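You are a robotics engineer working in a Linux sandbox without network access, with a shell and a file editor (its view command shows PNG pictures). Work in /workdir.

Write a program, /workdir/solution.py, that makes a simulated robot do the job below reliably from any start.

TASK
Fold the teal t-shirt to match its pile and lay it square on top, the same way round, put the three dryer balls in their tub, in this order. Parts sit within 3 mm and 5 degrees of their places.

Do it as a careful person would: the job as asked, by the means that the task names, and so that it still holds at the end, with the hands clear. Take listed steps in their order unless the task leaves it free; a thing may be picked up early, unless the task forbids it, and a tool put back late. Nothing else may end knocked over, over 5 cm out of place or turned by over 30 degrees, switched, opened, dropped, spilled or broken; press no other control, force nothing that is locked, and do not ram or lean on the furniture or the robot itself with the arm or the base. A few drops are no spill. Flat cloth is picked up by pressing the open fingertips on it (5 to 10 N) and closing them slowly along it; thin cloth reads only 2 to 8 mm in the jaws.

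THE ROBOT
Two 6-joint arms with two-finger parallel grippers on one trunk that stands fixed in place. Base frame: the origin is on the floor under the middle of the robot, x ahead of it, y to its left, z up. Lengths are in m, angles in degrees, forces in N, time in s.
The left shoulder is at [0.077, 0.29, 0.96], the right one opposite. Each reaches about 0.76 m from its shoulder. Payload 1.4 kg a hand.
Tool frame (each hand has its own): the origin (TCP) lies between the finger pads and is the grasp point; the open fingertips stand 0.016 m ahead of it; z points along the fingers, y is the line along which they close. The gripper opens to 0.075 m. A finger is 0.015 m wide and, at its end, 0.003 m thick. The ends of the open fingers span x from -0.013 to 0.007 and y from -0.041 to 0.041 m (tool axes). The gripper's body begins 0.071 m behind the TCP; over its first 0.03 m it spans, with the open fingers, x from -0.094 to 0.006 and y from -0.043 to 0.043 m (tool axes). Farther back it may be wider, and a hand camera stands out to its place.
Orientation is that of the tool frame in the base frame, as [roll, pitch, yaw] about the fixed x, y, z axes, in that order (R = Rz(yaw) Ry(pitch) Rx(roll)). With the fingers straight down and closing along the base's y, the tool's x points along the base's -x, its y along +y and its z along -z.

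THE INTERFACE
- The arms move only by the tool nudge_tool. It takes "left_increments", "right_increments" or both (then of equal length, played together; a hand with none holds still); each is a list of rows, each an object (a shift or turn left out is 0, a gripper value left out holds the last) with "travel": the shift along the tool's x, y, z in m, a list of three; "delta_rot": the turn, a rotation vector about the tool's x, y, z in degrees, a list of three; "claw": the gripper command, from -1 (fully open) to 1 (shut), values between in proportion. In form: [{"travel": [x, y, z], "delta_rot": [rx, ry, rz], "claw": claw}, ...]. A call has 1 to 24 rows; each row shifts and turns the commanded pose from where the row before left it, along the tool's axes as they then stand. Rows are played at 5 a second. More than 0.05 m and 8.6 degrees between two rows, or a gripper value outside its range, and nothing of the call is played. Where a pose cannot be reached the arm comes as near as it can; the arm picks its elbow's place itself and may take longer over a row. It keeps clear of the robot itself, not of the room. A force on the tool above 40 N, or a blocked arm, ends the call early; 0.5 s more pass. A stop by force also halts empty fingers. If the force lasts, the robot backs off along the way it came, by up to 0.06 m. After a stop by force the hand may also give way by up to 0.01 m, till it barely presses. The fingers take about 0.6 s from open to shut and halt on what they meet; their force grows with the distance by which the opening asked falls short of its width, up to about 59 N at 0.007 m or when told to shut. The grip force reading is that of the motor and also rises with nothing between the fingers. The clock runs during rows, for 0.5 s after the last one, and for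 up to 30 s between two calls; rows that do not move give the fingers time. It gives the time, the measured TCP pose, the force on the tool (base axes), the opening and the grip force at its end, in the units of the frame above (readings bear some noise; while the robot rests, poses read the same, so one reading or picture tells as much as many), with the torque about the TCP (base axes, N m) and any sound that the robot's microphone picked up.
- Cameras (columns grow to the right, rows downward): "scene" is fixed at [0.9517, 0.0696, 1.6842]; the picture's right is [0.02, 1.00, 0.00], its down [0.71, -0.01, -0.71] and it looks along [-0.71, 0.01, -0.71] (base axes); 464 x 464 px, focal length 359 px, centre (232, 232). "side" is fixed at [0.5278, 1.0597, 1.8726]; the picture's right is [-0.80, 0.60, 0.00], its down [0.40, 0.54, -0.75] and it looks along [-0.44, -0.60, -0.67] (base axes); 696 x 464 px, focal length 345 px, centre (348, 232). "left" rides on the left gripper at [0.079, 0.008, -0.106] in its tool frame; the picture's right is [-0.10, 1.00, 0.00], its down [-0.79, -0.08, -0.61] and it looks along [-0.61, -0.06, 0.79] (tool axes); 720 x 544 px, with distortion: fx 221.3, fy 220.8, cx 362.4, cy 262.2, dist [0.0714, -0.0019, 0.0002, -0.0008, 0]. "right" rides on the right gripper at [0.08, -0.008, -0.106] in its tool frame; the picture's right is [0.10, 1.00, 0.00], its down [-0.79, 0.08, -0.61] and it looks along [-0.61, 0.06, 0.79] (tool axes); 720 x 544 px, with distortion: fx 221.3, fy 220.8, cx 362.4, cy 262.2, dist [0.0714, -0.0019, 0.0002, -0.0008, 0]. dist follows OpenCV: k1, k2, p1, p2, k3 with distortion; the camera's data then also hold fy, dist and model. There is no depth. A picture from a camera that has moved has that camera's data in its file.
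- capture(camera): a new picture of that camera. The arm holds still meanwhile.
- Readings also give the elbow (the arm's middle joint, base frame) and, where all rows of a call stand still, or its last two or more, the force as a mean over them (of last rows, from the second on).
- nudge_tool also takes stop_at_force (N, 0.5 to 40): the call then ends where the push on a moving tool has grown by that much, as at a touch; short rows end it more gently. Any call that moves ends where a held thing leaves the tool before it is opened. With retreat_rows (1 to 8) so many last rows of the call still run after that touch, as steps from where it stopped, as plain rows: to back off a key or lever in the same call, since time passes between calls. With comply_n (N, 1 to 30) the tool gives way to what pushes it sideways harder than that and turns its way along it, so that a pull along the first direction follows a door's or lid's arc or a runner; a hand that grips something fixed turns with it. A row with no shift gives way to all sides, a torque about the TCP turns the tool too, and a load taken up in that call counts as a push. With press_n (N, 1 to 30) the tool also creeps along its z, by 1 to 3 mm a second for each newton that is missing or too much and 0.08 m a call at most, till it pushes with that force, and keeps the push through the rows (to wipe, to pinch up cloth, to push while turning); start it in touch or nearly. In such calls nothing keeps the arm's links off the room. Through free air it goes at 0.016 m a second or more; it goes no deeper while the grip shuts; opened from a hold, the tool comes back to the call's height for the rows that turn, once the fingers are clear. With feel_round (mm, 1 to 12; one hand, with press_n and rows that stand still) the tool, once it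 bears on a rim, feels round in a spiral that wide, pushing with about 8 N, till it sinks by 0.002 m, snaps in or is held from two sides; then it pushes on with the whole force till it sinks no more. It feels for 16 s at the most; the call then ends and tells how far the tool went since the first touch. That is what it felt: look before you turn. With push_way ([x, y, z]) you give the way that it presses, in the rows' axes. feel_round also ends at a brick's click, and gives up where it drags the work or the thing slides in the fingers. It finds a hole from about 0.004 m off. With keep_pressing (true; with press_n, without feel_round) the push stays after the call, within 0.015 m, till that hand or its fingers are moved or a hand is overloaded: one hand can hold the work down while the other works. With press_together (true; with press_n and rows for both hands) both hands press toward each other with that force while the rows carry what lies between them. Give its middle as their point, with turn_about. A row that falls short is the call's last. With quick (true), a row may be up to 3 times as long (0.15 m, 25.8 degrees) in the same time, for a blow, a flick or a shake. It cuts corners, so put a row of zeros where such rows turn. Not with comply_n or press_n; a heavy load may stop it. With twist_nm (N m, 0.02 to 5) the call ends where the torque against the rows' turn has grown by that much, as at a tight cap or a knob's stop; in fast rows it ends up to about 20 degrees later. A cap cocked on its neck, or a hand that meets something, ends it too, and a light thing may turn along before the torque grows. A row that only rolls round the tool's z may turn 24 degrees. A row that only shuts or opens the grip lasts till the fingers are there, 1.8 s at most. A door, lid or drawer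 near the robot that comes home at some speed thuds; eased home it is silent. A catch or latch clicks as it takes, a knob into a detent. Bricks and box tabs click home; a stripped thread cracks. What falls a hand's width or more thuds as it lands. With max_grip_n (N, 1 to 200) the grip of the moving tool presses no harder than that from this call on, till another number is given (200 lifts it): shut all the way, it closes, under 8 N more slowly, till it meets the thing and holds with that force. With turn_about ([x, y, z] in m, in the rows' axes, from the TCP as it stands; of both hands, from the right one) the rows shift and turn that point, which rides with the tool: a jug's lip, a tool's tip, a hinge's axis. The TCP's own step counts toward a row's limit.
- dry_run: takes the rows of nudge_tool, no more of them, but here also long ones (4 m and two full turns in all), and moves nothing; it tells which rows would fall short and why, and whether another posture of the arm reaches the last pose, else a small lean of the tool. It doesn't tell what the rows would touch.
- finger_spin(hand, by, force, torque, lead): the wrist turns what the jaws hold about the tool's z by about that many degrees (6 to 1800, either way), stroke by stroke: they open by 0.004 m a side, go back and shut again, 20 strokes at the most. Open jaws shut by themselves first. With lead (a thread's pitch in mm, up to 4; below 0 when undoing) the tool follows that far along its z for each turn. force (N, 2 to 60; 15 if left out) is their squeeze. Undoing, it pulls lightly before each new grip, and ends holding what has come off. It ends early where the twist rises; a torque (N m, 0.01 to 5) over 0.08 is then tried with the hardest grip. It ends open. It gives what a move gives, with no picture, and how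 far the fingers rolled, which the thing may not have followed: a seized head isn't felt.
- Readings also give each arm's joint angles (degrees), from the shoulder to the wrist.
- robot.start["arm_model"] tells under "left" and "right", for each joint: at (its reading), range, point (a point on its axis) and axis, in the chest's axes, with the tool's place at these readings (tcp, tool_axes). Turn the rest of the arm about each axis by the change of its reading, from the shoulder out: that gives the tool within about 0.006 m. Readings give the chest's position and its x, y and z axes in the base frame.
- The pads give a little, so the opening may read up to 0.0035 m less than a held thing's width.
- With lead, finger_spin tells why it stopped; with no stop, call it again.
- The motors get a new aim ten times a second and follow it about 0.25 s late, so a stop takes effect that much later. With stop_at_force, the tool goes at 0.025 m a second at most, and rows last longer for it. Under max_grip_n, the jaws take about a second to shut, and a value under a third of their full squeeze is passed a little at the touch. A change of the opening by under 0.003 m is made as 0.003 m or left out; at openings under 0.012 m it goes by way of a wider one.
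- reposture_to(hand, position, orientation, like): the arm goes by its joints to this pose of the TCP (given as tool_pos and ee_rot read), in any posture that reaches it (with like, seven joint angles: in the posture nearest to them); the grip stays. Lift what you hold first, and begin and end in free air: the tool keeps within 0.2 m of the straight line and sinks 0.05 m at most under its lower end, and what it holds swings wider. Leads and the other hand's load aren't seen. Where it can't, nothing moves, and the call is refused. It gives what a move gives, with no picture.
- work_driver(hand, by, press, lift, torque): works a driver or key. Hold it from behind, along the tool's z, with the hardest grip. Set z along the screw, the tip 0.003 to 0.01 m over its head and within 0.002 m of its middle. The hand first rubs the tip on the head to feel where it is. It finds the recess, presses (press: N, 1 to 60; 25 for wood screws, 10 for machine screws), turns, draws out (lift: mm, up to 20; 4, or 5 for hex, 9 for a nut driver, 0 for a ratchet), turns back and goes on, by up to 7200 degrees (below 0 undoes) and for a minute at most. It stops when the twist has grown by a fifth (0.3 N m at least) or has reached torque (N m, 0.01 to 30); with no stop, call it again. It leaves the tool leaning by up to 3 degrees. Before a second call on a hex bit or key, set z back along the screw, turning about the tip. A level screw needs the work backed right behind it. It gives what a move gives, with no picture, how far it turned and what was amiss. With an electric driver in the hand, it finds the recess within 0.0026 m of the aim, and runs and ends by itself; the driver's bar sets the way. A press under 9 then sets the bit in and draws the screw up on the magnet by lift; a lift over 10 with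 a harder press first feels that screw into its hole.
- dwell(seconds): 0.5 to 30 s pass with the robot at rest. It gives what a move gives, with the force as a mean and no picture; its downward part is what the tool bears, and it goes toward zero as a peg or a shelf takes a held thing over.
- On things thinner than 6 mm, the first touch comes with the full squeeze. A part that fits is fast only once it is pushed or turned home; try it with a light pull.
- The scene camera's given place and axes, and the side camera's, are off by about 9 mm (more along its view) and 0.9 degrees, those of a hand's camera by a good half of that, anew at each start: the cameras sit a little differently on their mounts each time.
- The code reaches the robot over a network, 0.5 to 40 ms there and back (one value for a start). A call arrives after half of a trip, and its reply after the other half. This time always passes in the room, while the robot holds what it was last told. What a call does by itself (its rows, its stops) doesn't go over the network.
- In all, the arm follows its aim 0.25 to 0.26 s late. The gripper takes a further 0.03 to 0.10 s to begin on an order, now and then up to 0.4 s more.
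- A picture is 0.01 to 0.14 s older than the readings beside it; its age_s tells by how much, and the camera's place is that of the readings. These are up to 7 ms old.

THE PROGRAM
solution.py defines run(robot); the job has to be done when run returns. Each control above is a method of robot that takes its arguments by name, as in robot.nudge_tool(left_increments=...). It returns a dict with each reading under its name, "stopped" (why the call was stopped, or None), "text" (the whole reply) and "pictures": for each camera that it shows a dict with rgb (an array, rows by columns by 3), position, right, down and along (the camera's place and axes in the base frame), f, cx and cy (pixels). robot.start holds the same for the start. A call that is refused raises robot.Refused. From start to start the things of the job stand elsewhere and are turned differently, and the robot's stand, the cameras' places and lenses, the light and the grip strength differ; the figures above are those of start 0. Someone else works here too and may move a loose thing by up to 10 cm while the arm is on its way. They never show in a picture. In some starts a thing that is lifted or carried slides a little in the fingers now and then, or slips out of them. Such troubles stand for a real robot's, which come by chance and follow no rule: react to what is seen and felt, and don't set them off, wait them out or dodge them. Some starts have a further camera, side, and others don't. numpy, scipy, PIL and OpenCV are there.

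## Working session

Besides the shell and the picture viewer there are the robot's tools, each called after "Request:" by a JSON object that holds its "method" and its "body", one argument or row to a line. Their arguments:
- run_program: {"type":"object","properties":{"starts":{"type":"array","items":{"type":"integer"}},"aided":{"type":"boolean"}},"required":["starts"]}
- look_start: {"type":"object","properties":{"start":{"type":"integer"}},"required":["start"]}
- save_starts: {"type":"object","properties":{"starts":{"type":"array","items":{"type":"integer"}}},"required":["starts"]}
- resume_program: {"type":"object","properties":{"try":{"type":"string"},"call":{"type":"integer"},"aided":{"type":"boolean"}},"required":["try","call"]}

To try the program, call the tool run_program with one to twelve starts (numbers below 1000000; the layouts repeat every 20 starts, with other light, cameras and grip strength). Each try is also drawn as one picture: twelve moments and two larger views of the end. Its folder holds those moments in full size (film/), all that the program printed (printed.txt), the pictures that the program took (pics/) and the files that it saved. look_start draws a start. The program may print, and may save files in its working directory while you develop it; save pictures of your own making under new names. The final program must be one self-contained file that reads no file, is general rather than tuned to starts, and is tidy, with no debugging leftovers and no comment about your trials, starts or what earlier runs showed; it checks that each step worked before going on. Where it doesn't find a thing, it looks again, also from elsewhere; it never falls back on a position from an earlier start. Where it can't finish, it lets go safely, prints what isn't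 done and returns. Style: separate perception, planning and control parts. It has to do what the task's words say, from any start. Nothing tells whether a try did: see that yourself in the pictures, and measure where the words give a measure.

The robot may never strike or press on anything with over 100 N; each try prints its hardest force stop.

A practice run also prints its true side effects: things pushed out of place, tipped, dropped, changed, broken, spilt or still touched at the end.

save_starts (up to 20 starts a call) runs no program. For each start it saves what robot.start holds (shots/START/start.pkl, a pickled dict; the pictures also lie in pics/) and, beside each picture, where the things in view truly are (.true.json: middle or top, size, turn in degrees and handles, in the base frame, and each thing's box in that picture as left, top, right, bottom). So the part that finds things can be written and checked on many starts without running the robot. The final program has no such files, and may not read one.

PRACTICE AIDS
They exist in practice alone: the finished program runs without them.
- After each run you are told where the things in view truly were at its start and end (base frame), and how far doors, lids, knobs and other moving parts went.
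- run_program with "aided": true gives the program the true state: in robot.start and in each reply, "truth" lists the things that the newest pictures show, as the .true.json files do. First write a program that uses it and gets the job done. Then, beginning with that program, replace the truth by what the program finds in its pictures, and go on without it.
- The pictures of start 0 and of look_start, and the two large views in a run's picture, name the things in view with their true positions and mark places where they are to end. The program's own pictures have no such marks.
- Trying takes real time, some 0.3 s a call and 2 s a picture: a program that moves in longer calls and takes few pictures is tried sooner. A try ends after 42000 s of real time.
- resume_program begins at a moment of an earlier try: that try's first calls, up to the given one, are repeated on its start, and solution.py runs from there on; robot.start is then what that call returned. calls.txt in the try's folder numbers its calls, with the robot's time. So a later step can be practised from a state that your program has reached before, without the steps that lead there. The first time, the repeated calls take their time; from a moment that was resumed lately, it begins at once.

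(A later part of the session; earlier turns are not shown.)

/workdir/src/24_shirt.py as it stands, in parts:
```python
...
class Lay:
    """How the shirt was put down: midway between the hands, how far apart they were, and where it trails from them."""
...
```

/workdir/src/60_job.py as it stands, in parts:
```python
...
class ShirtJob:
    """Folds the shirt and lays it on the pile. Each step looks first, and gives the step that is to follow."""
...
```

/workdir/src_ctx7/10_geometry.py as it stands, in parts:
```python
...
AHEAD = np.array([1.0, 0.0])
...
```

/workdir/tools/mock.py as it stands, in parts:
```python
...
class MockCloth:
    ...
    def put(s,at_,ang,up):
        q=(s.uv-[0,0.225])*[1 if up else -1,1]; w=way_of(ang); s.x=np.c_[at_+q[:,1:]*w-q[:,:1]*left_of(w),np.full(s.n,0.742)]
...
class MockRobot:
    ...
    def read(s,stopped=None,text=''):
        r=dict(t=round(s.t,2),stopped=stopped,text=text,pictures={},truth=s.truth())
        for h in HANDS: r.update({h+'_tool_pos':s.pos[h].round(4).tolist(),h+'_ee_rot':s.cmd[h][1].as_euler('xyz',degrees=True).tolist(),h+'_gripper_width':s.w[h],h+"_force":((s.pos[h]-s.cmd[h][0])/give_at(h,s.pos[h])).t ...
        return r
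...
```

```bash
cd /workdir; cat src/24_shirt.py; cat src/40_control.py; cat tools/mockrun.py
```

```text
# ======================================================================================
# Perception: how the shirt lies
# ======================================================================================

# Half of a t-shirt's pattern: across from its middle line, and up from its hem.
HEM, ARMPIT, CUFF, SLEEVE_TIP = (0.178, 0.0), (0.171, 0.28), (0.211, 0.27), (0.266, 0.355)
SHOULDER_SEAM, NECK, NAPE = (0.149, 0.427), (0.06, 0.475), (0.02, 0.465)
HALF_PATTERN = np.array([HEM, ARMPIT, CUFF, SLEEVE_TIP, SHOULDER_SEAM, NECK, NAPE])
PATTERN = np.vstack([HALF_PATTERN, HALF_PATTERN[::-1] * (-1, 1)])
HEM_CORNERS = [np.array(HEM) * (side, 1) for side in (-1, 1)]
PATTERN_GRID = Grid((-0.4, -0.15), (0.4, 0.6), 0.003)


def signed_depth(grid, mask):
    """How far inside the mask each cell is; below 0 outside."""
    return (ndimage.distance_transform_edt(mask) - ndimage.distance_transform_edt(~mask)) * grid.step


PATTERN_DEPTH = signed_depth(PATTERN_GRID, PATTERN_GRID.paint(PATTERN))


def pattern_depth(points):
    return PATTERN_GRID.value(PATTERN_DEPTH, points)


def shoulder_line(across):
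    """The point of the pattern's upper outline that lies this far from its middle line."""
    corners = np.array([NAPE, NECK, SHOULDER_SEAM, SLEEVE_TIP])
    return np.array([across, np.interp(abs(across), *corners.T)])


@dataclass
class Lay:
    """How the shirt was put down: midway between the hands, how far apart they were, and where it trails from them."""
    middle: np.ndarray
    span: float
    trail: np.ndarray

    @property
    def axes(self):
        return np.column_stack([left_of(self.trail), self.trail])


@dataclass
class Spread:
    """The pattern laid over the cloth. If doubled, what was beyond the line between the hands has flopped over it."""
    lay: Lay
    origin: np.ndarray
    heading: float
    shrink: float
    doubled: bool
    overlap: float = 0.0

    @property
    def axes(self):
        return np.column_stack([way_of(self.heading), left_of(way_of(self.heading))])

    def place(self, points):
        local = (np.asarray(points) - self.origin) @ self.axes
        local[..., 1] = (np.abs(local[..., 1]) if self.doubled else local[..., 1]) * self.shrink
        return self.lay.middle + local @ self.lay.axes.T

    def depth(self, local):
        """How far inside the laid pattern places are that are given in the axes of the lay."""
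        ahead = pattern_depth(self.origin + local / (1, self.shrink) @ self.axes.T)
        if not self.doubled:
            return ahead
        behind = pattern_depth(self.origin + local / (1, -self.shrink) @ self.axes.T)
        return np.minimum(np.maximum(ahead, behind), local[..., 1] + 0.008)

    def way_at(self, point, way=(0.0, 1.0)):
        """Where a way on the pattern points on the table, at this point of the pattern."""
        return unit(self.place(point) - self.place(point - 0.01 * np.array(way)))

    def outline(self):
        """The rectangle of the body, its length pointing from the hem to the collar, if it lies in one layer."""
        hem, neck = self.place((0.0, 0.0)), self.place((0.0, NECK[1]))
        return Box((hem + neck) / 2, unit(neck - hem), distance(hem, neck), 2 * HEM[0], 0.0)

    def clearance(self, point):
        """How far a point of the pattern lies clear of the other layer. At the fold the two count as one."""
        local = (np.asarray(point) - self.origin) @ self.axes
        held = distance(np.abs(local), (self.lay.span / 2, 0)) < 0.05
        if not self.doubled or held or abs(local[1]) < 0.03:
            return np.inf
        return -pattern_depth(self.origin + self.axes @ (local * (1, -1)))

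    def lies_open(self):
        """Whether the body lies in one layer, along the way that the robot faces."""
        hem = self.place(HEM_CORNERS[0]) - self.place(HEM_CORNERS[1])
        return (self.overlap > 0.78 and self.outline().length > 0.25
                and np.linalg.norm(hem) > 1.8 * HEM[0] and abs(unit(hem)[1]) > 0.92)


def spread_guesses(lay):
    """The ways in which the pattern can be held by two points near its outline that are as far apart as the hands."""
    rim = Cloth(PATTERN_GRID, PATTERN_DEPTH > 0.018).rim[::4]
    for first in rim:
        apart = np.linalg.norm(rim - first, axis=1) - min(lay.span, 0.5)
        for second in rim[(apart > -0.025) & (apart < 0.04) & (rim[:, 0] + first[0] >= -0.01)]:
            for doubled in (True, False):
                yield Spread(lay, (first + second) / 2, heading_of(second - first), 0.95, doubled)


def find_spread(cloth, lay, guesses=None):
    """The way of laying the pattern over the cloth that fits its outline best."""
    def rate(spread, local, covered):
        inside = np.clip(0.5 + spread.depth(local) / 0.015, 0, 1)
        weights = np.where(np.abs(local[:, 0]) > lay.span / 2 + 0.04, 0.5, 1.0)
        spread.overlap = (weights @ (inside * covered)) / (weights @ (inside + covered - inside * covered))
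        return spread.overlap

    def probes(step):
        local = Grid((-0.36, -0.14), (0.36, 0.52), step).points(0)[..., :2].reshape(-1, 2)
        places = lay.middle + local @ lay.axes.T
        seen = cloth.grid.value(cloth.seen, places)
        return local[seen], cloth.grid.value(cloth.mask, places[seen]).astype(float)

    coarse, fine = probes(0.02), probes(0.008)
    results = []
    for best in sorted(guesses or spread_guesses(lay), key=lambda guess: -rate(guess, *coarse))[:8]:
        rate(best, *fine)
        for size in (2, 2, 1, 1, 1, 0.5, 0.5):
            for step in np.vstack([np.eye(4), -np.eye(4)]) * size * (0.005, 0.005, 1.5, 0.015):
                trial = Spread(lay, best.origin + step[:2], best.heading + step[2],
                               float(np.clip(best.shrink + step[3], 0.85, 1.02)), best.doubled)
                best = max(best, trial, key=lambda spread: spread.overlap or rate(spread, *fine))
        results.append(best)
    return max(results, key=lambda spread: spread.overlap)


def find_flat(cloth):
    """The pattern laid over a shirt that lies in one layer, its collar toward the robot."""
    lay = Lay(cloth.places.mean(0) - (0.24, 0), 0.64, np.array([1.0, 0.0]))
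    return find_spread(cloth, lay, [Spread(lay, np.array([0.0, up]), heading, 1.0, False)
                                    for up in np.arange(0.42, 0.52, 0.02) for heading in range(165, 196, 5)])


def find_halved(cloth):
    """The pattern laid over a shirt whose lower half lies doubled over its upper half, the collar toward the robot."""
    rim, middle = cloth.rim, cloth.places.mean(0)
    fold = rim[(rim[:, 0] > middle[0]) & (np.abs(rim[:, 1] - middle[1]) < 0.12)]
    slope, ahead = np.polyfit(fold[:, 1] - middle[1], fold[:, 0], 1)
    lay = Lay(np.array([ahead - 0.008, middle[1]]), 0.64, unit([-1.0, slope]))
    return find_spread(cloth, lay, [Spread(lay, np.array([0.0, up]), heading, 1.0, True)
                                    for up in np.arange(0.2, 0.3, 0.02) for heading in (-6, 0, 6)])


def find_body(cloth, spread):
    """The rectangle that the body would fill if it lay in one layer, its length pointing to the collar."""
    body = Box(spread.place((0.0, NECK[1])), spread.way_at(np.array([0.0, NECK[1]])), NECK[1], 2 * HEM[0], 0.0)
    along, across = body.local(cloth.places).T
    return replace(body, middle=body.place(np.quantile(along[np.abs(across) < 0.09], 0.998) + 0.002 - body.length / 2, 0))


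def length_of(cloth, box):
    """How long the cloth is along the middle of a rectangle."""
    along, across = box.local(cloth.places).T
    return float(np.ptp(np.quantile(along[np.abs(across) < 0.075], [0.004, 0.996])))


def find_strip(cloth, body):
    """The rectangle of a shirt whose sides are folded in, its axis running from the hem to the collar."""
    places = cloth.places
    along = body.local(places)[:, 0]
    low, high = np.quantile(along, [0.003, 0.997])
    way = unit(places[along > high - 0.15].mean(0) - places[along < low + 0.15].mean(0))
    strip = box_along(places, way, cloth.height)
    low, high = np.quantile(strip.local(places)[:, 0], [0.003, 0.997])
    return replace(strip, middle=strip.place((low + high) / 2, 0), length=high - low + 0.004)


def side_edge(cloth, body, side, low, high):
    """How far the points of the shirt's outline lie from the middle line, on one side and between two heights above the hem."""
    rim = cloth.rim
    rim = rim[cloth.grid.value(cloth.seen, rim + 0.008 * side * left_of(body.way))]
    along, across = body.local(rim).T
    up = along + body.length / 2
    return side * across[(up > low) & (up < high) & (side * across > 0.05)]


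def shoulder_edge(cloth, body, side):
    """How far from the middle line the shirt ends beside the shoulder; None if that is not in sight."""
    edge = side_edge(cloth, body, side, 0.32, 0.42)
    return float(np.median(edge)) if len(edge) > 15 else None


def find_shift(before, after, cells, reach):
    """How far the cloth in these cells seems shifted from one sighting to the next, and the share that still differs."""
    cells = cells & after.seen
    if cells.sum() < 400:
        return np.zeros(2), 0.0
    stride = 1 + cells.sum() // 1500
    places, covered = places_of(after.grid, cells)[::stride], after.mask[cells][::stride]
    shifts = Grid((-reach, -reach), (reach, reach)).points(0)[..., :2].reshape(-1, 2)
    misfits = np.array([(before.grid.value(before.mask, places - shift) != covered).mean() for shift in shifts])
    best = (misfits + 0.025 * (shifts ** 2).sum(1) / reach ** 2).argmin()
    return shifts[best], float(misfits[best])


def find_drift(before, after):
    """How far the shirt as a whole has shifted between two sightings, judged by the outline that is left unchanged."""
    band = morph(after.grid, after.mask, cv2.MORPH_GRADIENT, 0.008)
    return find_shift(before, after, band, 0.11)


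def find_fold(before, close, body, side):
    """The shoulder_edge in a close sighting, taken relative to the parts of the outline that are as they were before."""
    along, across = np.moveaxis(body.local(close.grid.points(0)), -1, 0)
    unchanged = morph(close.grid, close.mask, cv2.MORPH_GRADIENT, 0.012) & (along > 0) & (side * across < 0.08)
    shift = find_shift(before, close, unchanged, 0.03)[0]
    return shoulder_edge(close, replace(body, middle=body.middle + shift), side)


# ======================================================================================
# Control: the arms and their fingers
# ======================================================================================

FULL_OPENING = 0.075
MOST_ROWS = 24


def claw_for(opening):
    return float(np.clip(1 - 2 * opening / FULL_OPENING, -1, 1))


class Arms:
    """Moves the hands to places in the base frame, keeping track of the poses they were last told."""

    def __init__(self, robot):
        self.robot = robot
        self.reading = robot.start
        self.aim, self.wish = {}, {}
        self.settled = True
        self.aim_where_they_are(HANDS)

    def place(self, hand):
        return np.array(self.reading[f"{hand}_tool_pos"], float)

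    def turn(self, hand):
        return Rotation.from_euler("xyz", self.reading[f"{hand}_ee_rot"], degrees=True)

    def tip(self, hand):
        return self.place(hand) + fingertip_offset(self.turn(hand).as_matrix())

    def heading(self, hand):
        return heading_of(self.turn(hand).apply([0, 1, 0])) - 90

    def opening(self, hand):
        return self.reading[f"{hand}_gripper_width"]

    def push(self, hand):
        """The upward force on a hand, its joints' friction included."""
        return self.reading[f"{hand}_force"][2]

    def lag(self, hand):
        """How far the hand stands off the place it was told."""
        return self.place(hand) - self.aim[hand][0]

    def aim_where_they_are(self, hands):
        for hand in hands:
            self.aim[hand], self.wish[hand] = (self.place(hand), self.turn(hand)), self.turn(hand)

    def plan(self, paths, speed):
        """Poses, one a row, for paths of places or of (place, attitude); a place alone keeps the attitude."""
        full = {}
        for hand, path in paths.items():
            full[hand], wish = [], self.wish[hand]
            for point in path:
                place, wish = point if isinstance(point, tuple) else (point, wish)
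                full[hand].append((np.array(place, float), wish))
        legs = len(next(iter(full.values())))
        poses, quick = plan_rows({hand: (*self.aim[hand], self.wish[hand]) for hand in paths}, full,
                                 np.broadcast_to(speed, legs))
        if gap_between_hands({**self.aim, **poses}).min() < min(0.003, gap_between_hands(self.aim) - 0.003):
            raise Trouble("the hands would meet")
        return poses, {hand: path[-1][1] for hand, path in full.items()}, quick

    def can_go(self, paths):
        try:
            poses, rows = self.plan(paths, 0.3)[0], {}
            for hand, (places, turns) in poses.items():
                some = np.unique(np.linspace(0, len(places) - 1, MOST_ROWS).round().astype(int))
                rows[f"{hand}_increments"] = rows_through(self.aim[hand], places[some], turns[some])
            return "fall short" not in self.robot.dry_run(**rows)["text"]
        except (Trouble, self.robot.Refused):
            return False

    def move(self, paths, speed=0.5, opening=None, rest=0):
        poses, wishes, quick = self.plan(paths, speed)
        rows = {hand: rows_through(self.aim[hand], *poses[hand]) for hand in poses}
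        count = len(next(iter(rows.values())))
        for hand in rows:
            if opening is not None:
                rows[hand][0]["claw"] = claw_for(opening)
            rows[hand] += [{"travel": [0.0, 0.0, 0.0]}] * rest
        for first in range(0, count + rest, MOST_ROWS):
            self.send({hand: rows[hand][first:first + MOST_ROWS] for hand in rows}, **({"quick": True} if quick else {}))
            last = min(first + MOST_ROWS, count) - 1
            for hand, (places, turns) in poses.items():
                self.aim[hand] = places[last], turns[last]
        self.wish.update(wishes)

    def rise(self, hands, height):
        """Lift hands straight up; if the planner finds no way, as far as they will go."""
        try:
            self.move({hand: [self.aim[hand][0] + (0, 0, min(0.03, height / 2)), self.aim[hand][0] + (0, 0, height)]
                       for hand in hands}, (0.15, 0.45))
        except Trouble:
            for hand in hands:
                back = 0.15 * unit(SHOULDER[hand] - self.place(hand)) * (1, 1, 0)
                with suppress(Trouble):
                    self.send({hand: [{"travel": self.aim[hand][1].inv().apply((back + (0, 0, 1)) * height / 5).tolist()}] * 5})
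                self.aim_where_they_are([hand])

    def swing_to(self, hand, place, turn, opening):
        """Take an empty hand to a pose in free air; by its joints if it cannot go straight."""
        try:
            self.move({hand: [(place, turn)]}, 0.7, opening)
        except Trouble:
            self.call(self.robot.reposture_to, [hand], hand=hand, position=[float(value) for value in place],
                      orientation=turn.as_euler("xyz", degrees=True).tolist(), like=self.robot.start[f"{hand}_joint angles"])
            self.aim[hand], self.wish[hand] = (np.array(place, float), turn), turn
            self.grip([hand], opening)

    def grip(self, hands, opening, **options):
        self.send({hand: [{"claw": claw_for(opening)}] for hand in hands}, **options)

    def settle(self):
        if not self.settled:
            self.reading, self.settled = self.robot.dwell(seconds=0.5), True

    def send(self, rows, **options):
        self.call(self.robot.nudge_tool, rows, **{f"{hand}_increments": rows[hand] for hand in rows}, **options)

    def call(self, control, hands, **arguments):
        try:
            self.reading, self.settled = control(**arguments), False
        except self.robot.Refused as refusal:
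            raise Trouble(f"a move was refused: {refusal}") from refusal
        if self.reading["stopped"] or "out of reach" in self.reading["text"]:
            self.aim_where_they_are(hands)
            raise Trouble(self.reading["stopped"] or "a hand fell short of its aim")
"mockrun.py exp|final N [N..]: run on the mock, film in view/m<N>.png"
import sys,os
exec(open('/workdir/tools/offline.py').read()); exec(open('/workdir/tools/mock.py').read()); exec(open('/workdir/tools/harness.py').read())
find_tilt=lambda v,g,d:Rotation.identity()
for _f in sys.argv[1].split(','):
    if _f!='final': exec(compile(open(f'/workdir/exp/{_f}.py').read(),_f,'exec'))
if os.environ.get('STATE','heap')!='heap':
    _ou=ShirtJob.open_up; ShirtJob.open_up=lambda s:s.measure if s.starts==1 else None
for n in map(int,sys.argv[2:]):
    d=f'/tmp/mock/m_start{n}'; os.makedirs(d,exist_ok=True); os.chdir(d); t=time.time()
    r=MockRobot(n,os.environ.get('STATE','heap'),[float(x) for x in os.environ.get('SLIPS','').split()])
    moves=[]; _m=Arms.move
    def rec(s,paths,*a,**k): moves.append(({h:[(np.array(q[0]).tolist(),q[1].as_quat().tolist()) if isinstance(q,tuple) else q.tolist() for q in p] for h,p in paths.items()},a,k,sys._getframe(2).f_code.co_name)); return _m(s,paths,*a,**k)
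    Arms.move=rec; run(r); Arms.move=_m; r.snap('end'); pickle.dump(moves,open('moves.pkl','wb'))
    print(n,'real %.0f sim %.0f awake %.0f'%(time.time()-t,r.t,r.awake),r.warn)
    if os.path.exists('notes.txt'): os.system("grep -A14 -E 'Traceback' notes.txt; grep PRINT notes.txt")
    mont([f for f,_ in r.film],6,f'/workdir/view/m{n}.png',0.45,[l for _,l in r.film])
```

```bash
cd /workdir; time OMP_NUM_THREADS=1 python tools/mockrun.py v3,c2 0 2>&1 | tail -30 & (cd /workdir; OMP_NUM_THREADS=1 python tools/mockrun.py v3,c2 6 2>&1 | tail -30); wait
```

```text
109 t=94 PRINT starting over: the shirt would come to lie front up
291 t=249 PRINT starting over: the shirt does not come open
450 t=390 PRINT starting over: the shirt does not come open
646 t=563 PRINT starting over: the shirt does not come open
820 t=722 PRINT starting over: the shirt does not come open
821 t=722 PRINT Not done: the shirt is not folded and on its pile; the balls are not in their tub
min 1
0 real 89 sim 722 awake 390 []
85 t=84 PRINT open_up: no two tips of the shirt could be had
335 t=295 PRINT stack: the right hand cannot get at the shirt
335 t=295 PRINT starting over: the step does not come off
429 t=380 PRINT starting over: the shirt would come to lie front up
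673 t=583 PRINT stack: the hands cannot carry the shirt that way
690 t=595 PRINT starting over: the folded shirt does not match the pile
854 t=739 PRINT starting over: the shirt would come to lie front up
901 t=779 PRINT starting over: the shirt does not come open
902 t=780 PRINT Not done: the shirt is not folded and on its pile; the balls are not in their tub
min 2
6 real 95 sim 780 awake 384 [(749.8, 'cloth on ball')]
real	1m30.165s
user	1m27.768s
sys	0m1.317s
```

```bash
cd /workdir; cat tools/mock.py | cut -c1-260
```

```text
"""Offline stand-in for the robot: kinematics, one-layer cloth, flat renderer. exec after src."""
from scipy.spatial import Delaunay
import scipy.sparse as sp
M_HALF=np.array([(0,0),(0.178,0),(0.171,0.28),(0.211,0.27),(0.266,0.355),(0.149,0.427),(0.06,0.475),(0.035,0.466),(0,0.463)])
M_POLY=np.vstack([M_HALF,(M_HALF[1:-1]*[-1,1])[::-1]])
class MockCloth:
    def __init__(s,rng):
        pts=[]
        for a,b in zip(M_POLY,np.roll(M_POLY,-1,0)):
            n=max(1,round(np.linalg.norm(b-a)/0.022)); pts+=list(a+(b-a)*np.arange(n)[:,None]/n)
        c=M_POLY.astype(np.float32)
        for j,v in enumerate(np.arange(0.019,0.47,0.019)):
            for u in np.arange(-0.264,0.27,0.022)+0.011*(j%2):
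                if cv2.pointPolygonTest(c,(u,v),True)>0.012: pts.append((u,v))
        s.uv=uv=np.array(pts); T=Delaunay(uv).simplices
        e1,e2=uv[T[:,1]]-uv[T[:,0]],uv[T[:,2]]-uv[T[:,0]]; ar=e1[:,0]*e2[:,1]-e1[:,1]*e2[:,0]
        s.T=T=T[np.array([cv2.pointPolygonTest(c,tuple(uv[t].mean(0)),True)>0 for t in T])&(ar>1e-6)]
        E={}
        for t in T:
            for i in range(3): E.setdefault(tuple(sorted((t[i],t[(i+1)%3]))),[]).append(t[(i+2)%3])
        e=np.array(list(E)); n=len(uv); s.n=n
        s.D=sp.csr_matrix((np.r_[np.ones(len(e)),-np.ones(len(e))],(np.r_[0:len(e),0:len(e)],np.r_[e[:,0],e[:,1]])),(len(e),n)); s.Dt=s.D.T.tocsr()
        s.rest=np.linalg.norm(s.D@uv,axis=1); s.k=120.; B=np.zeros((n,n))
        for (a,b),o in E.items():
            if len(o)==2:
                idx=[a,b,*o]; w=np.linalg.svd(np.vstack([uv[idx].T,np.ones(4)*0.02]))[2][-1]; B[np.ix_(idx,idx)]+=np.outer(w,w)
        s.B=sp.csr_matrix(700*B); s.pins={}
        s.v=np.zeros((n,3)); s.landed=np.zeros(n); s.t=0; s.pile=None; s.quiet=0; s.r=np.zeros((n,3))
        s.corners=[np.linalg.norm(uv-q,axis=1).argmin() for q in ((-0.178,0),(0.178,0),(0.266,0.355),(-0.266,0.355))]; s.neck=np.linalg.norm(uv-(0,0.463),axis=1).argmin()
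        m=uv[T].mean(1); s.duck=(np.hypot(m[:,0]/0.045,(m[:,1]-0.26)/0.045)<1)
    def put(s,at_,ang,up):
        q=(s.uv-[0,0.225])*[1 if up else -1,1]; w=way_of(ang); s.x=np.c_[at_+q[:,1:]*w-q[:,:1]*left_of(w),np.full(s.n,0.742)]
    def heap(s,rng,at_):
        R=Rotation.random(random_state=rng.integers(1e6)); w=way_of(rng.uniform(0,360)); q=(s.uv-[0,0.225])@np.c_[w,left_of(w)]
        s.x=np.c_[at_[0]+0.03*np.sin(q[:,0]*25),at_[1]+q[:,0],1.1+q[:,1]]; i=rng.integers(s.n); s.pins={'h':np.array([i])}; p=s.x[i].copy(); top=np.r_[at_,1.35]
        for k in range(400): s.step({'h':p+(top-p)*min(1,k/80)-[0,0,0.55*max(0,k-200)/200]})
        s.pins={}
        for k in range(60): s.step({})
        s.x[:,:2]+=at_-s.x[:,:2].mean(0)
    def factor(s): pass
    def floor(s,x):
        f=np.where((x[:,0]>0.22)&(abs(x[:,1])<0.6)&(x[:,2]>0.715),0.742,0.0)
        if s.pile is not None:
            l=abs(s.pile.local(x)); f=np.where((l[:,0]<s.pile.length/2+0.005)&(l[:,1]<s.pile.width/2+0.005)&(x[:,2]>0.76),0.783,f)
        return f
    def step(s,targets,dt=0.01):
        s.t+=dt; n=10; h=dt/n; x=s.x; v=s.v; f=s.floor(x); pv={k:(targets[k]-x[i])/dt for k,i in s.pins.items()}
        for it in range(n):
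            d=s.D@x; l=np.sqrt((d*d).sum(1))+1e-9; dv=s.D@v; rate=(dv*d).sum(1)/l
            a=-(s.Dt@(d*((3e5*np.clip(l-s.rest,-0.0006,0.01)+60*rate)/l)[:,None]))-s.B@(x+0.004*v)-1.2*v; a[:,2]-=9.81; v+=a*h
            push=np.maximum(np.minimum(f-x[:,2],0)/h-v[:,2],0); v[:,2]+=push; v[:,:2]*=np.maximum(0,1-0.7*push/(np.hypot(v[:,0],v[:,1])+1e-12))[:,None]
            for k,i in s.pins.items(): v[i]=pv[k]
            x+=v*h
        x[:,2]=np.maximum(x[:,2],f); side=(x[:,2]<0.715)&(x[:,0]>0.218); x[side,0]=0.218; v[side,0]=0; s.landed[x[:,2]>f+0.012]=s.t
class MockRobot:
    class Refused(Exception): pass
    def __init__(s,seed,state='heap',slips=()):
        s.rng=rng=np.random.default_rng(seed); s.t=0; s.awake=0; s.cloth=c=MockCloth(rng); s.warn=[]; s.film=[]; s.slips=list(slips); s.calls=0
        s.pile=c.pile=Box(np.array([rng.uniform(0.368,0.427),rng.uniform(-0.388,-0.365)]),way_of(rng.uniform(-7,8)),0.228,0.202,0.781)
        if state=='heap': c.heap(rng,np.array([0.42,0.21]))
        else: c.put(np.array([0.452,0.245]),180+rng.uniform(-4,4),state=='up')
        s.balls=[np.array(b) for b in ((0.55,-0.11,0.773),(0.535,-0.19,0.773),(0.47,-0.13,0.773))]; s.tub=np.array([0.675,-0.15]); s.held={}
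        s.cmd={'left':[np.array([0.306,0.137,0.986]),attitude()],'right':[np.array([0.254,-0.477,0.985]),attitude()]}; s.w={h:0.075 for h in HANDS}; s.claw={h:-1 for h in HANDS}
        s.pos={h:s.cmd[h][0].copy() for h in HANDS}; s.still=9; u,v=np.meshgrid(np.arange(720)+0.5,np.arange(544)+0.5)
        K=np.array([[221.3,0,362.4],[0,220.8,262.2],[0,0,1]]); s.dist=[0.0714,-0.0019,0,0,0]
        s.flat=np.c_[cv2.undistortPoints(np.c_[u.ravel(),v.ravel()].reshape(-1,1,2),K,np.array(s.dist)).reshape(-1,2),np.ones(u.size)].astype(np.float32)
        s.start=s.read(); s.start['pictures']={h:s.render(h) for h in HANDS}
    def say(s,m):
        if m not in [w[1] for w in s.warn[-6:]]: s.warn.append((round(s.t,1),m))
    def truth(s):
        c=s.cloth; return [dict(name='teal t-shirt',own_corners=c.x[c.corners].round(3).tolist(),neck=c.x[c.neck].round(3).tolist(),centre=c.x.mean(0).round(3).tolist(),lies_open=0,top_z=0.75)]+[dict(name='dryer ball',centre=b.tolist()) for b in s.balls]+[dict
    def read(s,stopped=None,text=''):
        r=dict(t=round(s.t,2),stopped=stopped,text=text,pictures={},truth=s.truth())
        for h in HANDS: r.update({h+'_tool_pos':s.pos[h].round(4).tolist(),h+'_ee_rot':s.cmd[h][1].as_euler('xyz',degrees=True).tolist(),h+'_gripper_width':s.w[h],h+"_force":((s.pos[h]-s.cmd[h][0])/give_at(h,s.pos[h])).tolist(),h+'_finger_force':0,h+'_joint an
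        return r
    def tip(s,h): return s.pos[h]+fingertip_offset(s.cmd[h][1].as_matrix())
    def settle(s):
        for h in HANDS:
            p,R=s.cmd[h]; s.pos[h]=p.copy(); t=s.tip(h); l=abs(s.pile.local(t)); fl=0.781 if l[0]<0.114 and l[1]<0.101 else 0.741 if t[0]>0.22 else 0
            if (fl-t[2])/give_at(h,p)>20: s.say(h+' presses hard')
            s.pos[h][2]+=max(0,fl-t[2])
        c=s.cloth
        if len(c.pins)==2:
            g=np.linalg.norm(c.uv[c.pins['left']][:,None]-c.uv[c.pins['right']],axis=-1).min()*1.04; d=s.tip('left')-s.tip('right'); ex=np.linalg.norm(d)-g
            if ex>0: s.pos['left']-=unit(d)*ex/2; s.pos['right']+=unit(d)*ex/2
            if ex>0.05: s.say('overstretched')
        S={h:hand_spheres(s.pos[h],s.cmd[h][1].as_matrix()) for h in HANDS}; r=HAND_SPHERES[:,3]
        if (np.linalg.norm(S['left'][:,None]-S['right'],axis=-1)-r[:,None]-r).min()<0: s.say('hands meet')
        for h in HANDS:
            l=abs(s.pile.local(S[h])); fl=np.where((l[:,0]<0.13)&(l[:,1]<0.12),0.781,np.where(S[h][:,0]>0.2,0.74,0))
            if (S[h][:,2]-r<fl).any(): s.say(h+' body on table/pile')
            for i,b in enumerate(s.balls):
                if s.held.get(h)!=i and min((np.linalg.norm(S[h]-b,axis=1)-r).min(),np.linalg.norm(s.tip(h)-b)+(1 if s.w[h]>0.055 else 0))<0.025: s.say(h+' hits ball')
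            o=OTHER[h]; w=S[o][-1]; el=(SHOULDER[o]+w)/2+[0,0,np.sqrt(max(0.26**2-(distance(w,SHOULDER[o])/2)**2,0))]
            arm=np.vstack([np.linspace(SHOULDER[o],el,6),np.linspace(el,w,6)])
            if (np.linalg.norm(S[h][:,None]-arm,axis=-1)-r[:,None]).min()<0.045: s.say(h+' hand meets other arm')
            if h in s.held: s.balls[s.held[h]]=s.pos[h].copy()
    def run_for(s,secs,before=None):
        s.settle(); c=s.cloth; now={h:s.tip(h) for h in HANDS}; before=before or now; n=round(secs/0.01)
        for i in range(n):
            s.t+=0.01; s.still=0 if c.pins else s.still+0.01
            if s.still<1.0:
                s.awake+=0.01; c.step({h:before[h]+(now[h]-before[h])*(i+1)/n for h in c.pins})
        if c.pins:
            for b in s.balls:
                if np.linalg.norm(c.x-b,axis=1).min()<0.025: s.say('cloth on ball')
    def jaw(s,h,claw):
        want=(1-claw)/2*0.075; c=s.cloth; old=s.w[h]
        if want>old+0.002:
            if h in c.pins: del c.pins[h]; c.factor()
            if h in s.held: b=s.balls[s.held.pop(h)]; b[2]=0.776
            s.w[h]=want
        elif want<old and h not in c.pins and h not in s.held:
            s.w[h]=want; t=s.tip(h); j=s.cmd[h][1].apply([0,1,0]); d=c.x-t; a=d@j; side=np.linalg.norm((d-a[:,None]*j)[:,:2],axis=1)
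            for i,b in enumerate(s.balls):
                if distance(b,s.pos[h])<0.018 and want<0.045: s.held[h]=i; s.w[h]=0.0485
            got=np.flatnonzero((abs(a)<old/2+0.004)&(side<0.0125)&(d[:,2]>-0.005)&(d[:,2]<0.06))
            if want<0.004 and len(got):
                c.pins[h]=got; c.factor(); s.w[h]=0.004; s.drag={**getattr(s,'drag',{}),h:c.x[got].mean(0)}; return True
    def nudge_tool(s,left_increments=None,right_increments=None,quick=False,**o):
        rows={h:r for h,r in zip(HANDS,(left_increments,right_increments)) if r}; n={len(r) for r in rows.values()}; s.calls+=1
        if len(n)!=1 or not 1<=max(n)<=24: raise s.Refused('row count')
        for r in sum(rows.values(),[]):
            if np.linalg.norm(r.get('travel',0))>0.05*(3 if quick else 1) or np.linalg.norm(r.get('delta_rot',0))>8.6*(3 if quick else 1) or abs(r.get('claw',0))>1: raise s.Refused(f'row too long {r}')
        for i in range(max(n)):
            before={h:s.tip(h) for h in HANDS}; secs=0.2
            for h in rows:
                r=rows[h][i]; p,R=s.cmd[h]; p=p+R.apply(r.get('travel',[0,0,0])); R=R*Rotation.from_rotvec(r.get('delta_rot',[0,0,0]),degrees=True)
                if reach_margin(h,p,R.as_matrix())<-2.5: s.say(f'{h} out of reach {p.round(2)}'); s.run_for(0.5); return s.read(None,'out of reach')
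                s.cmd[h]=[p,R]
                if 'claw' in r:
                    if s.jaw(h,r['claw']): before[h]=s.drag[h]
                    if 'travel' not in r: secs=1.8 if r['claw']>0.9 else 0.8
            s.run_for(secs,before)
            if s.slips and s.awake>s.slips[0] and s.cloth.pins and min(s.pos[h][2] for h in s.cloth.pins)>0.8:
                s.slips.pop(0); h=s.rng.choice(list(s.cloth.pins)); del s.cloth.pins[h]; s.cloth.factor(); s.w[h]=0.0; s.say('SLIP '+h)
                s.run_for(0.5); return s.read('the held thing left the tool')
        s.run_for(0.5); return s.read()
    def dry_run(s,left_increments=None,right_increments=None):
        for h,rows in zip(HANDS,(left_increments,right_increments)):
            p,R=s.cmd[h]
            if rows and len(rows)>24: raise s.Refused('rows')
            for r in rows or []:
                p=p+R.apply(r['travel']); R=R*Rotation.from_rotvec(r['delta_rot'],degrees=True)
                if reach_margin(h,p,R.as_matrix())<-2.5: return dict(stopped=None,text='would fall short')
        return dict(stopped=None,text='every row is in reach')
    def reposture_to(s,hand,position,orientation,like):
        s.say('reposture'); s.cmd[hand]=[np.array(position),Rotation.from_euler('xyz',orientation,degrees=True)]; s.run_for(1); return s.read()
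    def dwell(s,seconds): s.run_for(seconds); return s.read()
    def top(s,g,lo=0,hi=9):
        c=s.cloth; im=np.zeros(g.shape+(3,),np.uint8); P=((c.x[:,:2]-g.low)[:,::-1]/g.step*8).astype(np.int32); z=c.x[c.T,2].mean(1)
        e1,e2=c.x[c.T[:,1]]-c.x[c.T[:,0]],c.x[c.T[:,2]]-c.x[c.T[:,0]]; up=e1[:,0]*e2[:,1]-e1[:,1]*e2[:,0]>0
        for i in np.argsort(c.landed[c.T].mean(1)+z*0.01):
            if lo<z[i]<hi: cv2.fillConvexPoly(im,P[c.T[i]],(245,245,245) if up[i] and c.duck[i] else (70,170,160) if up[i] else (50,130,122),shift=3)
        return im
    def layers(s):
        g=WORK_AREA; P=g.points(0)[...,:2]; x,y=P[...,0],P[...,1]; A=np.full(g.shape+(3,),(130,128,128),np.uint8); A[(x>0.22)&(x<0.84)&(abs(y)<0.6)]=(222,182,128)
        A[(x>0.425)&(x<0.755)&(y>-0.23)&(y<-0.07)]=(200,190,160); A[np.hypot(x-0.71,y+0.4)<0.11]=(170,70,60)
        t=s.top(g,0.6,0.775); A[t.any(-1)]=t[t.any(-1)]
        B=np.zeros_like(A); B[g.paint(s.pile.corners())]=(70,170,160); B[np.linalg.norm(P-s.pile.place(-0.085,0),axis=-1)<0.028]=245
        t=s.top(g,0.775,0.82); B[t.any(-1)]=t[t.any(-1)]; B[(abs(x-s.tub[0])<0.07)&(abs(y-s.tub[1])<0.065)]=(225,225,225)
        return A,B
    def render(s,h):
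        p,R=s.pos[h],s.cmd[h][1]; k=1 if h=='left' else -1; pos=p+R.apply([0.079,0.008*k,-0.106]); al=unit([-0.61,-0.06*k,0.79]); ri=unit([-0.1*k,1,0]); ri=unit(ri-al*(ri@al)); ax=R.apply(np.array([ri,np.cross(al,ri),al]))
        rays=s.flat@ax.astype(np.float32); im=np.full((544,720,3),(120,128,150),np.uint8); g=WORK_AREA
        for layer,z in zip(s.layers(),(0.742,0.782)):
            t=np.where(rays[:,2]<-0.02,(z-pos[2])/np.minimum(rays[:,2],-0.02),99); q=((pos[:2]+rays[:,:2]*t[:,None]-g.low)/g.step).reshape(544,720,2).astype(np.float32)
            o=cv2.remap(layer,q[...,1],q[...,0],cv2.INTER_NEAREST); im[o.any(-1)]=o[o.any(-1)]
        un=rays/np.linalg.norm(rays,axis=1,keepdims=True)
        for b in s.balls: d=b-pos; im[((un@d)>np.sqrt(max(d@d-0.0235**2,0))).reshape(544,720)]=(95,55,140)
        pic=dict(rgb=im,position=pos.tolist(),right=ax[0].tolist(),down=ax[1].tolist(),along=ax[2].tolist(),f=221.3,fy=220.8,cx=362.4,cy=262.2,dist=s.dist,age_s=0.05)
        for tip,side in zip(View(pic,p,R,s.w[h]).fingertips(),(-1,1)): cv2.fillPoly(im,[np.round(tip+np.array([(0,0),(120,120),(120,320),(-10,320)])*(side,1)).astype(np.int32)],(25,25,25))
        pic['rgb']=cv2.GaussianBlur(im,(0,0),0.8); return pic
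    def snap(s,label=''):
        A,B=s.layers(); A[B.any(-1)]=B[B.any(-1)]; t=s.top(WORK_AREA,0.82); A[t.any(-1)]=t[t.any(-1)]//2+90
        for h in HANDS: cv2.circle(A,tuple(int(q) for q in WORK_AREA.cell(s.tip(h))[::-1]),5,(255,0,0) if h=='left' else (0,0,255),-1 if s.w[h]<0.02 else 1)
        for b in s.balls: cv2.circle(A,tuple(int(q) for q in WORK_AREA.cell(b)[::-1]),12,(95,55,140),-1)
        if not s.film or np.abs(s.last-s.cloth.x).max()>0.02 or label: s.film.append((np.ascontiguousarray(A[::-1,::-1,::-1][20:,30:-60]),f'{s.t:.0f} {label}')); s.last=s.cloth.x.copy()
    def capture(s,camera):
        s.snap()
        return dict(stopped=None,text='taken',truth=s.truth(),pictures={camera:s.render(camera if camera in HANDS else 'left')})
```

```bash
cd /workdir; python - <<'E'
import re
p='tools/mock.py'; s=open(p).read()
s=s.replace("        else: c.put(np.array([0.452,0.245]),180","        elif state=='hem': c.put(np.array([0.495,0.245]),rng.uniform(-3,3),True)\n        else: c.put(np.array([0.452,0.245]),180")
open(p,'w').write(s)
p='tools/mockrun.py'; s=open(p).read()
s=s.replace("ShirtJob.open_up=lambda s:s.measure if s.starts==1 else None","""ShirtJob.open_up=lambda s:s.measure if s.starts==1 else None
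if os.environ.get('STATE')=='hem':
    def open_up(s):
        s.lay=Lay(np.array([0.66,0.245]),0.39,-AHEAD); return s.spread_out if s.starts==1 else None
    ShirtJob.open_up=open_up""")
open(p,'w').write(s)
E
(STATE=hem OMP_NUM_THREADS=1 python tools/mockrun.py v3,c2 0 8 2>&1 | tail -30) & (STATE=hem OMP_NUM_THREADS=1 python tools/mockrun.py v3,c2 4 6 2>&1 | tail -30); wait; cut -c1-260 /tmp/mock/m_start0/notes.txt | head -70
```

```text
108 t=81 PRINT starting over: the folded shirt does not match the pile
181 t=135 PRINT Done: the shirt lies on its pile and the balls are in their tub.
90 t=71 PRINT starting over: the shirt does not come open
163 t=125 PRINT Done: the shirt lies on its pile and the balls are in their tub.
min 0
0 real 14 sim 135 awake 30 []
min 0
8 real 12 sim 125 awake 29 []
94 t=72 PRINT starting over: the shirt does not come open
167 t=126 PRINT Done: the shirt lies on its pile and the balls are in their tub.
160 t=117 PRINT stack: the right hand cannot get at the shirt
160 t=117 PRINT starting over: the step does not come off
234 t=172 PRINT Done: the shirt lies on its pile and the balls are in their tub.
min 0
4 real 13 sim 126 awake 29 []
min 0
6 real 18 sim 172 awake 38 []
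0 t=0 variant {'FOLD_BITE': 0.03, 'ARC': ((0.2, 0.47), (0.5, 0.85), (0.8, 0.51), (1.0, 0.0)), 'BY_HEM': Laying(depth=0.47, widest=0.335, side=0.24, end=0.45, slide=0.0, speed=0.24, back=0.385), 'THICKNESS': 0.01, 'SLEEVE_GRIP': None}
15 t=10 [0.741, 0.222, 0.596, -0.07, [0.61, -0.149]] Box([0.406, -0.381] hd -5.0 L 0.229 W 0.204) 0.7813 Box([0.669, -0.154] hd 0.0 L 0.124 W 0.124) [{'name': 'folded teal t-shirt', 'centre': [np.float64(0.4055807395519658), np.float64(-0.381794905583431), 0.7
15 t=10 == open_up min 0 ([[279, 434, 742], [261, 79, 742], [611, -27, 742], [638, 504, 742], [733, 233, 742]], 0.75)
15 t=10 == spread_out min 0 ([[279, 434, 742], [261, 79, 742], [611, -27, 742], [638, 504, 742], [733, 233, 742]], 0.75)
22 t=13   spread Spread(ov 0.970 dbl 0 o [0.006, 0.392] hd -183 shr 0.99) print 57.6
28 t=18   closer [0.28, 0.43] [0.0, 0.0] slant -0.0 lean 0
29 t=18   closer [0.262, 0.08] [2.0, -2.0] slant -0.0 lean 0
31 t=20   pressed [('left', 8.0, [-0.0, -0.0, 0.008], 0.741), ('right', 6.5, [-0.0, -0.0, 0.018], 0.741)]
32 t=23   held {'left': [0.281, 0.413], 'right': [0.266, 0.095]} [(0.004, 0, 45), (0.004, 0, -225)] ([[281, 413, 742], [268, 93, 742], [601, -27, 742], [628, 505, 742], [723, 233, 742]], 0.75)
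34 t=24   carried [[[0.281, 0.413, 0.831], [0.268, 0.093, 0.831]]] at [[0.281, 0.413, 0.831], [0.268, 0.093, 0.831]] [0.004, 0.004] ([[281, 413, 831], [268, 93, 831], [581, -25, 742], [604, 505, 742], [699, 235, 742]], 0.75)
36 t=26   carried [[[0.362, 0.4, 1.271], [0.362, 0.08, 1.271]]] at [[0.362, 0.4, 1.271], [0.362, 0.08, 1.271]] [0.004, 0.004] ([[362, 400, 1271], [362, 80, 1271], [407, 58, 883], [408, 430, 881], [402, 239, 813]], 0.75)
38 t=26   carried [[[0.362, 0.41, 1.271], [0.362, 0.07, 1.271]]] at [[0.362, 0.4, 1.271], [0.362, 0.08, 1.271]] [0.004, 0.004] ([[362, 400, 1271], [362, 80, 1271], [345, 85, 869], [325, 430, 872], [311, 239, 811]], 0.75)
38 t=26   hung [0.47, 0.335, 0.24, 0.45, 0.0, 0.24, 0.385] [0.32, {'left': 47.459, 'right': -222.541}] ([[362, 400, 1271], [362, 80, 1271], [345, 85, 869], [325, 430, 872], [311, 239, 811]], 0.75)
40 t=28   carried [[[0.252, 0.33, 1.251], [0.252, 0.01, 1.251]]] at [[0.252, 0.33, 1.252], [0.252, 0.01, 1.251]] [0.004, 0.004] ([[252, 330, 1252], [252, 10, 1251], [273, 6, 853], [247, 350, 853], [257, 172, 791]], 0.75)
42 t=32   carried [[[0.252, 0.33, 1.171], [0.252, 0.01, 1.171]], [[0.632, 0.33, 0.811], [0.632, 0.01, 0.811]], [[0.672, 0.33, 0.776], [0.672, 0.01, 0.776]]] at [[0.672, 0.33, 0.776], [0.672, 0.01, 0.776]] [0.004, 0.004] ([[672, 330, 776], [672, 10, 776], [306,
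44 t=35   carried [[[0.595, 0.33, 0.832], [0.595, 0.01, 0.832]], [[0.48, 0.33, 0.905], [0.48, 0.01, 0.905]], [[0.287, 0.33, 0.769], [0.287, 0.01, 0.769]]] at [[0.287, 0.33, 0.769], [0.287, 0.01, 0.769]] [0.004, 0.004] ([[287, 330, 769], [287, 10, 769], [306, -
47 t=38   let go ([[284, 325, 742], [283, 14, 742], [306, -8, 742], [291, 333, 742], [245, 174, 742]], 0.75)
47 t=38 == measure min 0 ([[284, 325, 742], [283, 14, 742], [306, -8, 742], [291, 333, 742], [245, 174, 742]], 0.75)
54 t=43   spread Spread(ov 0.828 dbl 1 o [0.002, 0.222] hd 2 shr 0.88) print 0.0
54 t=43   first body Box([0.465, 0.167] hd -177.7 L 0.475 W 0.356) length 0.227
54 t=43 == fold_sleeves min 0 ([[284, 325, 742], [283, 14, 742], [306, -8, 742], [291, 333, 742], [245, 174, 742]], 0.75)
60 t=46   body Box([0.465, 0.167] hd -177.7 L 0.475 W 0.356) shoulders [0.19, 0.19]
64 t=48   closer [0.312, -0.044] [0.0, -6.0] slant -0.0 lean 0
65 t=50   pressed [('left', 6.4, [-0.0, 0.0, 0.018], 0.741)]
66 t=52   held {'left': [0.311, -0.04]} [(0.004, 0, 0)] ([[284, 325, 742], [283, 14, 742], [299, -26, 742], [291, 333, 742], [241, 171, 742]], 0.75)
68 t=54   carried [[[0.312, -0.023, 0.791]], [[0.314, 0.012, 0.791]], [[0.317, 0.07, 0.791]]] at [[0.317, 0.07, 0.791]] [0.004] ([[284, 325, 742], [283, 14, 742], [308, 70, 770], [291, 333, 742], [242, 172, 742]], 0.75)
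70 t=55   fold edge 0.15
72 t=56   carried [[[0.32, 0.142, 0.787]], [[0.321, 0.16, 0.771]]] at [[0.321, 0.16, 0.771]] [0.004] ([[284, 325, 742], [284, 14, 742], [311, 156, 751], [291, 333, 742], [241, 173, 742]], 0.75)
74 t=58   let go ([[284, 325, 742], [284, 14, 742], [314, 142, 742], [291, 333, 742], [241, 173, 742]], 0.75)
80 t=61   body Box([0.465, 0.167] hd -177.7 L 0.475 W 0.356) shoulders [0.163, 0.19]
84 t=63   closer [0.302, 0.362] [0.0, 4.0] slant -0.0 lean 0
86 t=65   pressed [('left', 8.0, [0.0, -0.0, 0.007], 0.741)]
87 t=68   held {'left': [0.303, 0.358]} [(0.004, 0, 0)] ([[283, 336, 742], [280, 19, 742], [314, 141, 742], [293, 342, 742], [241, 173, 742]], 0.75)
89 t=70   carried [[[0.306, 0.34, 0.791]], [[0.31, 0.308, 0.791]], [[0.317, 0.253, 0.791]]] at [[0.317, 0.253, 0.791]] [0.004] ([[330, 274, 757], [280, 19, 742], [314, 141, 742], [311, 249, 770], [241, 173, 742]], 0.75)
91 t=70   fold edge 0.118
93 t=72   carried [[[0.32, 0.232, 0.787]], [[0.321, 0.227, 0.771]]] at [[0.321, 0.227, 0.771]] [0.004] ([[332, 251, 744], [280, 19, 742], [314, 141, 742], [322, 221, 749], [241, 173, 742]], 0.75)
95 t=74   let go ([[322, 252, 742], [280, 19, 742], [314, 141, 742], [334, 245, 742], [241, 173, 742]], 0.75)
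95 t=74 == stack min 0 ([[322, 252, 742], [280, 19, 742], [314, 141, 742], [334, 245, 742], [241, 173, 742]], 0.75)
102 t=78   pile Box([0.406, -0.381] hd -5.0 L 0.229 W 0.204)
108 t=81 PRINT starting over: the folded shirt does not match the pile
108 t=81 == open_up min 0 ([[322, 252, 742], [280, 19, 742], [314, 141, 742], [334, 245, 742], [241, 173, 742]], 0.75)
108 t=81 == balls [{'name': 'teal t-shirt', 'own_corners': [[0.322, 0.252, 0.742], [0.28, 0.019, 0.742], [0.314, 0.141, 0.742], [0.334, 0.245, 0.742]], 'neck': [0.241, 0.173, 0.742], 'centre': [0.361, 0.173, 0.747], 'lies_open': 0, 'top_z': 0.75}]
118 t=86   balls [[[0.47, -0.131, 0.774], [0.535, -0.19, 0.774], [0.55, -0.111, 0.774]], []] Box([0.669, -0.152] hd 0.0 L 0.124 W 0.124) [[0.55, -0.11, 0.773], [0.535, -0.19, 0.773], [0.47, -0.13, 0.773]]
139 t=102   balls [[[0.535, -0.19, 0.774], [0.55, -0.111, 0.774]], [[0.649, -0.176, 0.774]]] Box([0.669, -0.152] hd 0.0 L 0.124 W 0.124) [[0.55, -0.11, 0.773], [0.535, -0.19, 0.773], [0.6461371134020617, -0.17531134020618558, 0.776]]
160 t=119   balls [[[0.55, -0.111, 0.774]], [[0.698, -0.128, 0.774], [0.649, -0.176, 0.774]]] Box([0.67, -0.151] hd 0.0 L 0.126 W 0.126) [[0.55, -0.11, 0.773], [0.6928597938144329, -0.1286886597938145, 0.776], [0.6461371134020617, -0.17531134020618558, 0.776]]
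181 t=135   balls [[], [[0.649, -0.174, 0.774], [0.648, -0.127, 0.774], [0.696, -0.128, 0.774]]] Box([0.67, -0.151] hd 0.0 L 0.126 W 0.126) [[0.6460752577319583, -0.12662680412371138, 0.776], [0.6928597938144329, -0.1286886597938145, 0.776], [0.646137113402061
181 t=135 missing 0
181 t=135   let go ([[322, 252, 742], [280, 19, 742], [314, 141, 742], [334, 245, 742], [241, 173, 742]], 0.75)
181 t=135 PRINT Done: the shirt lies on its pile and the balls are in their tub.
```

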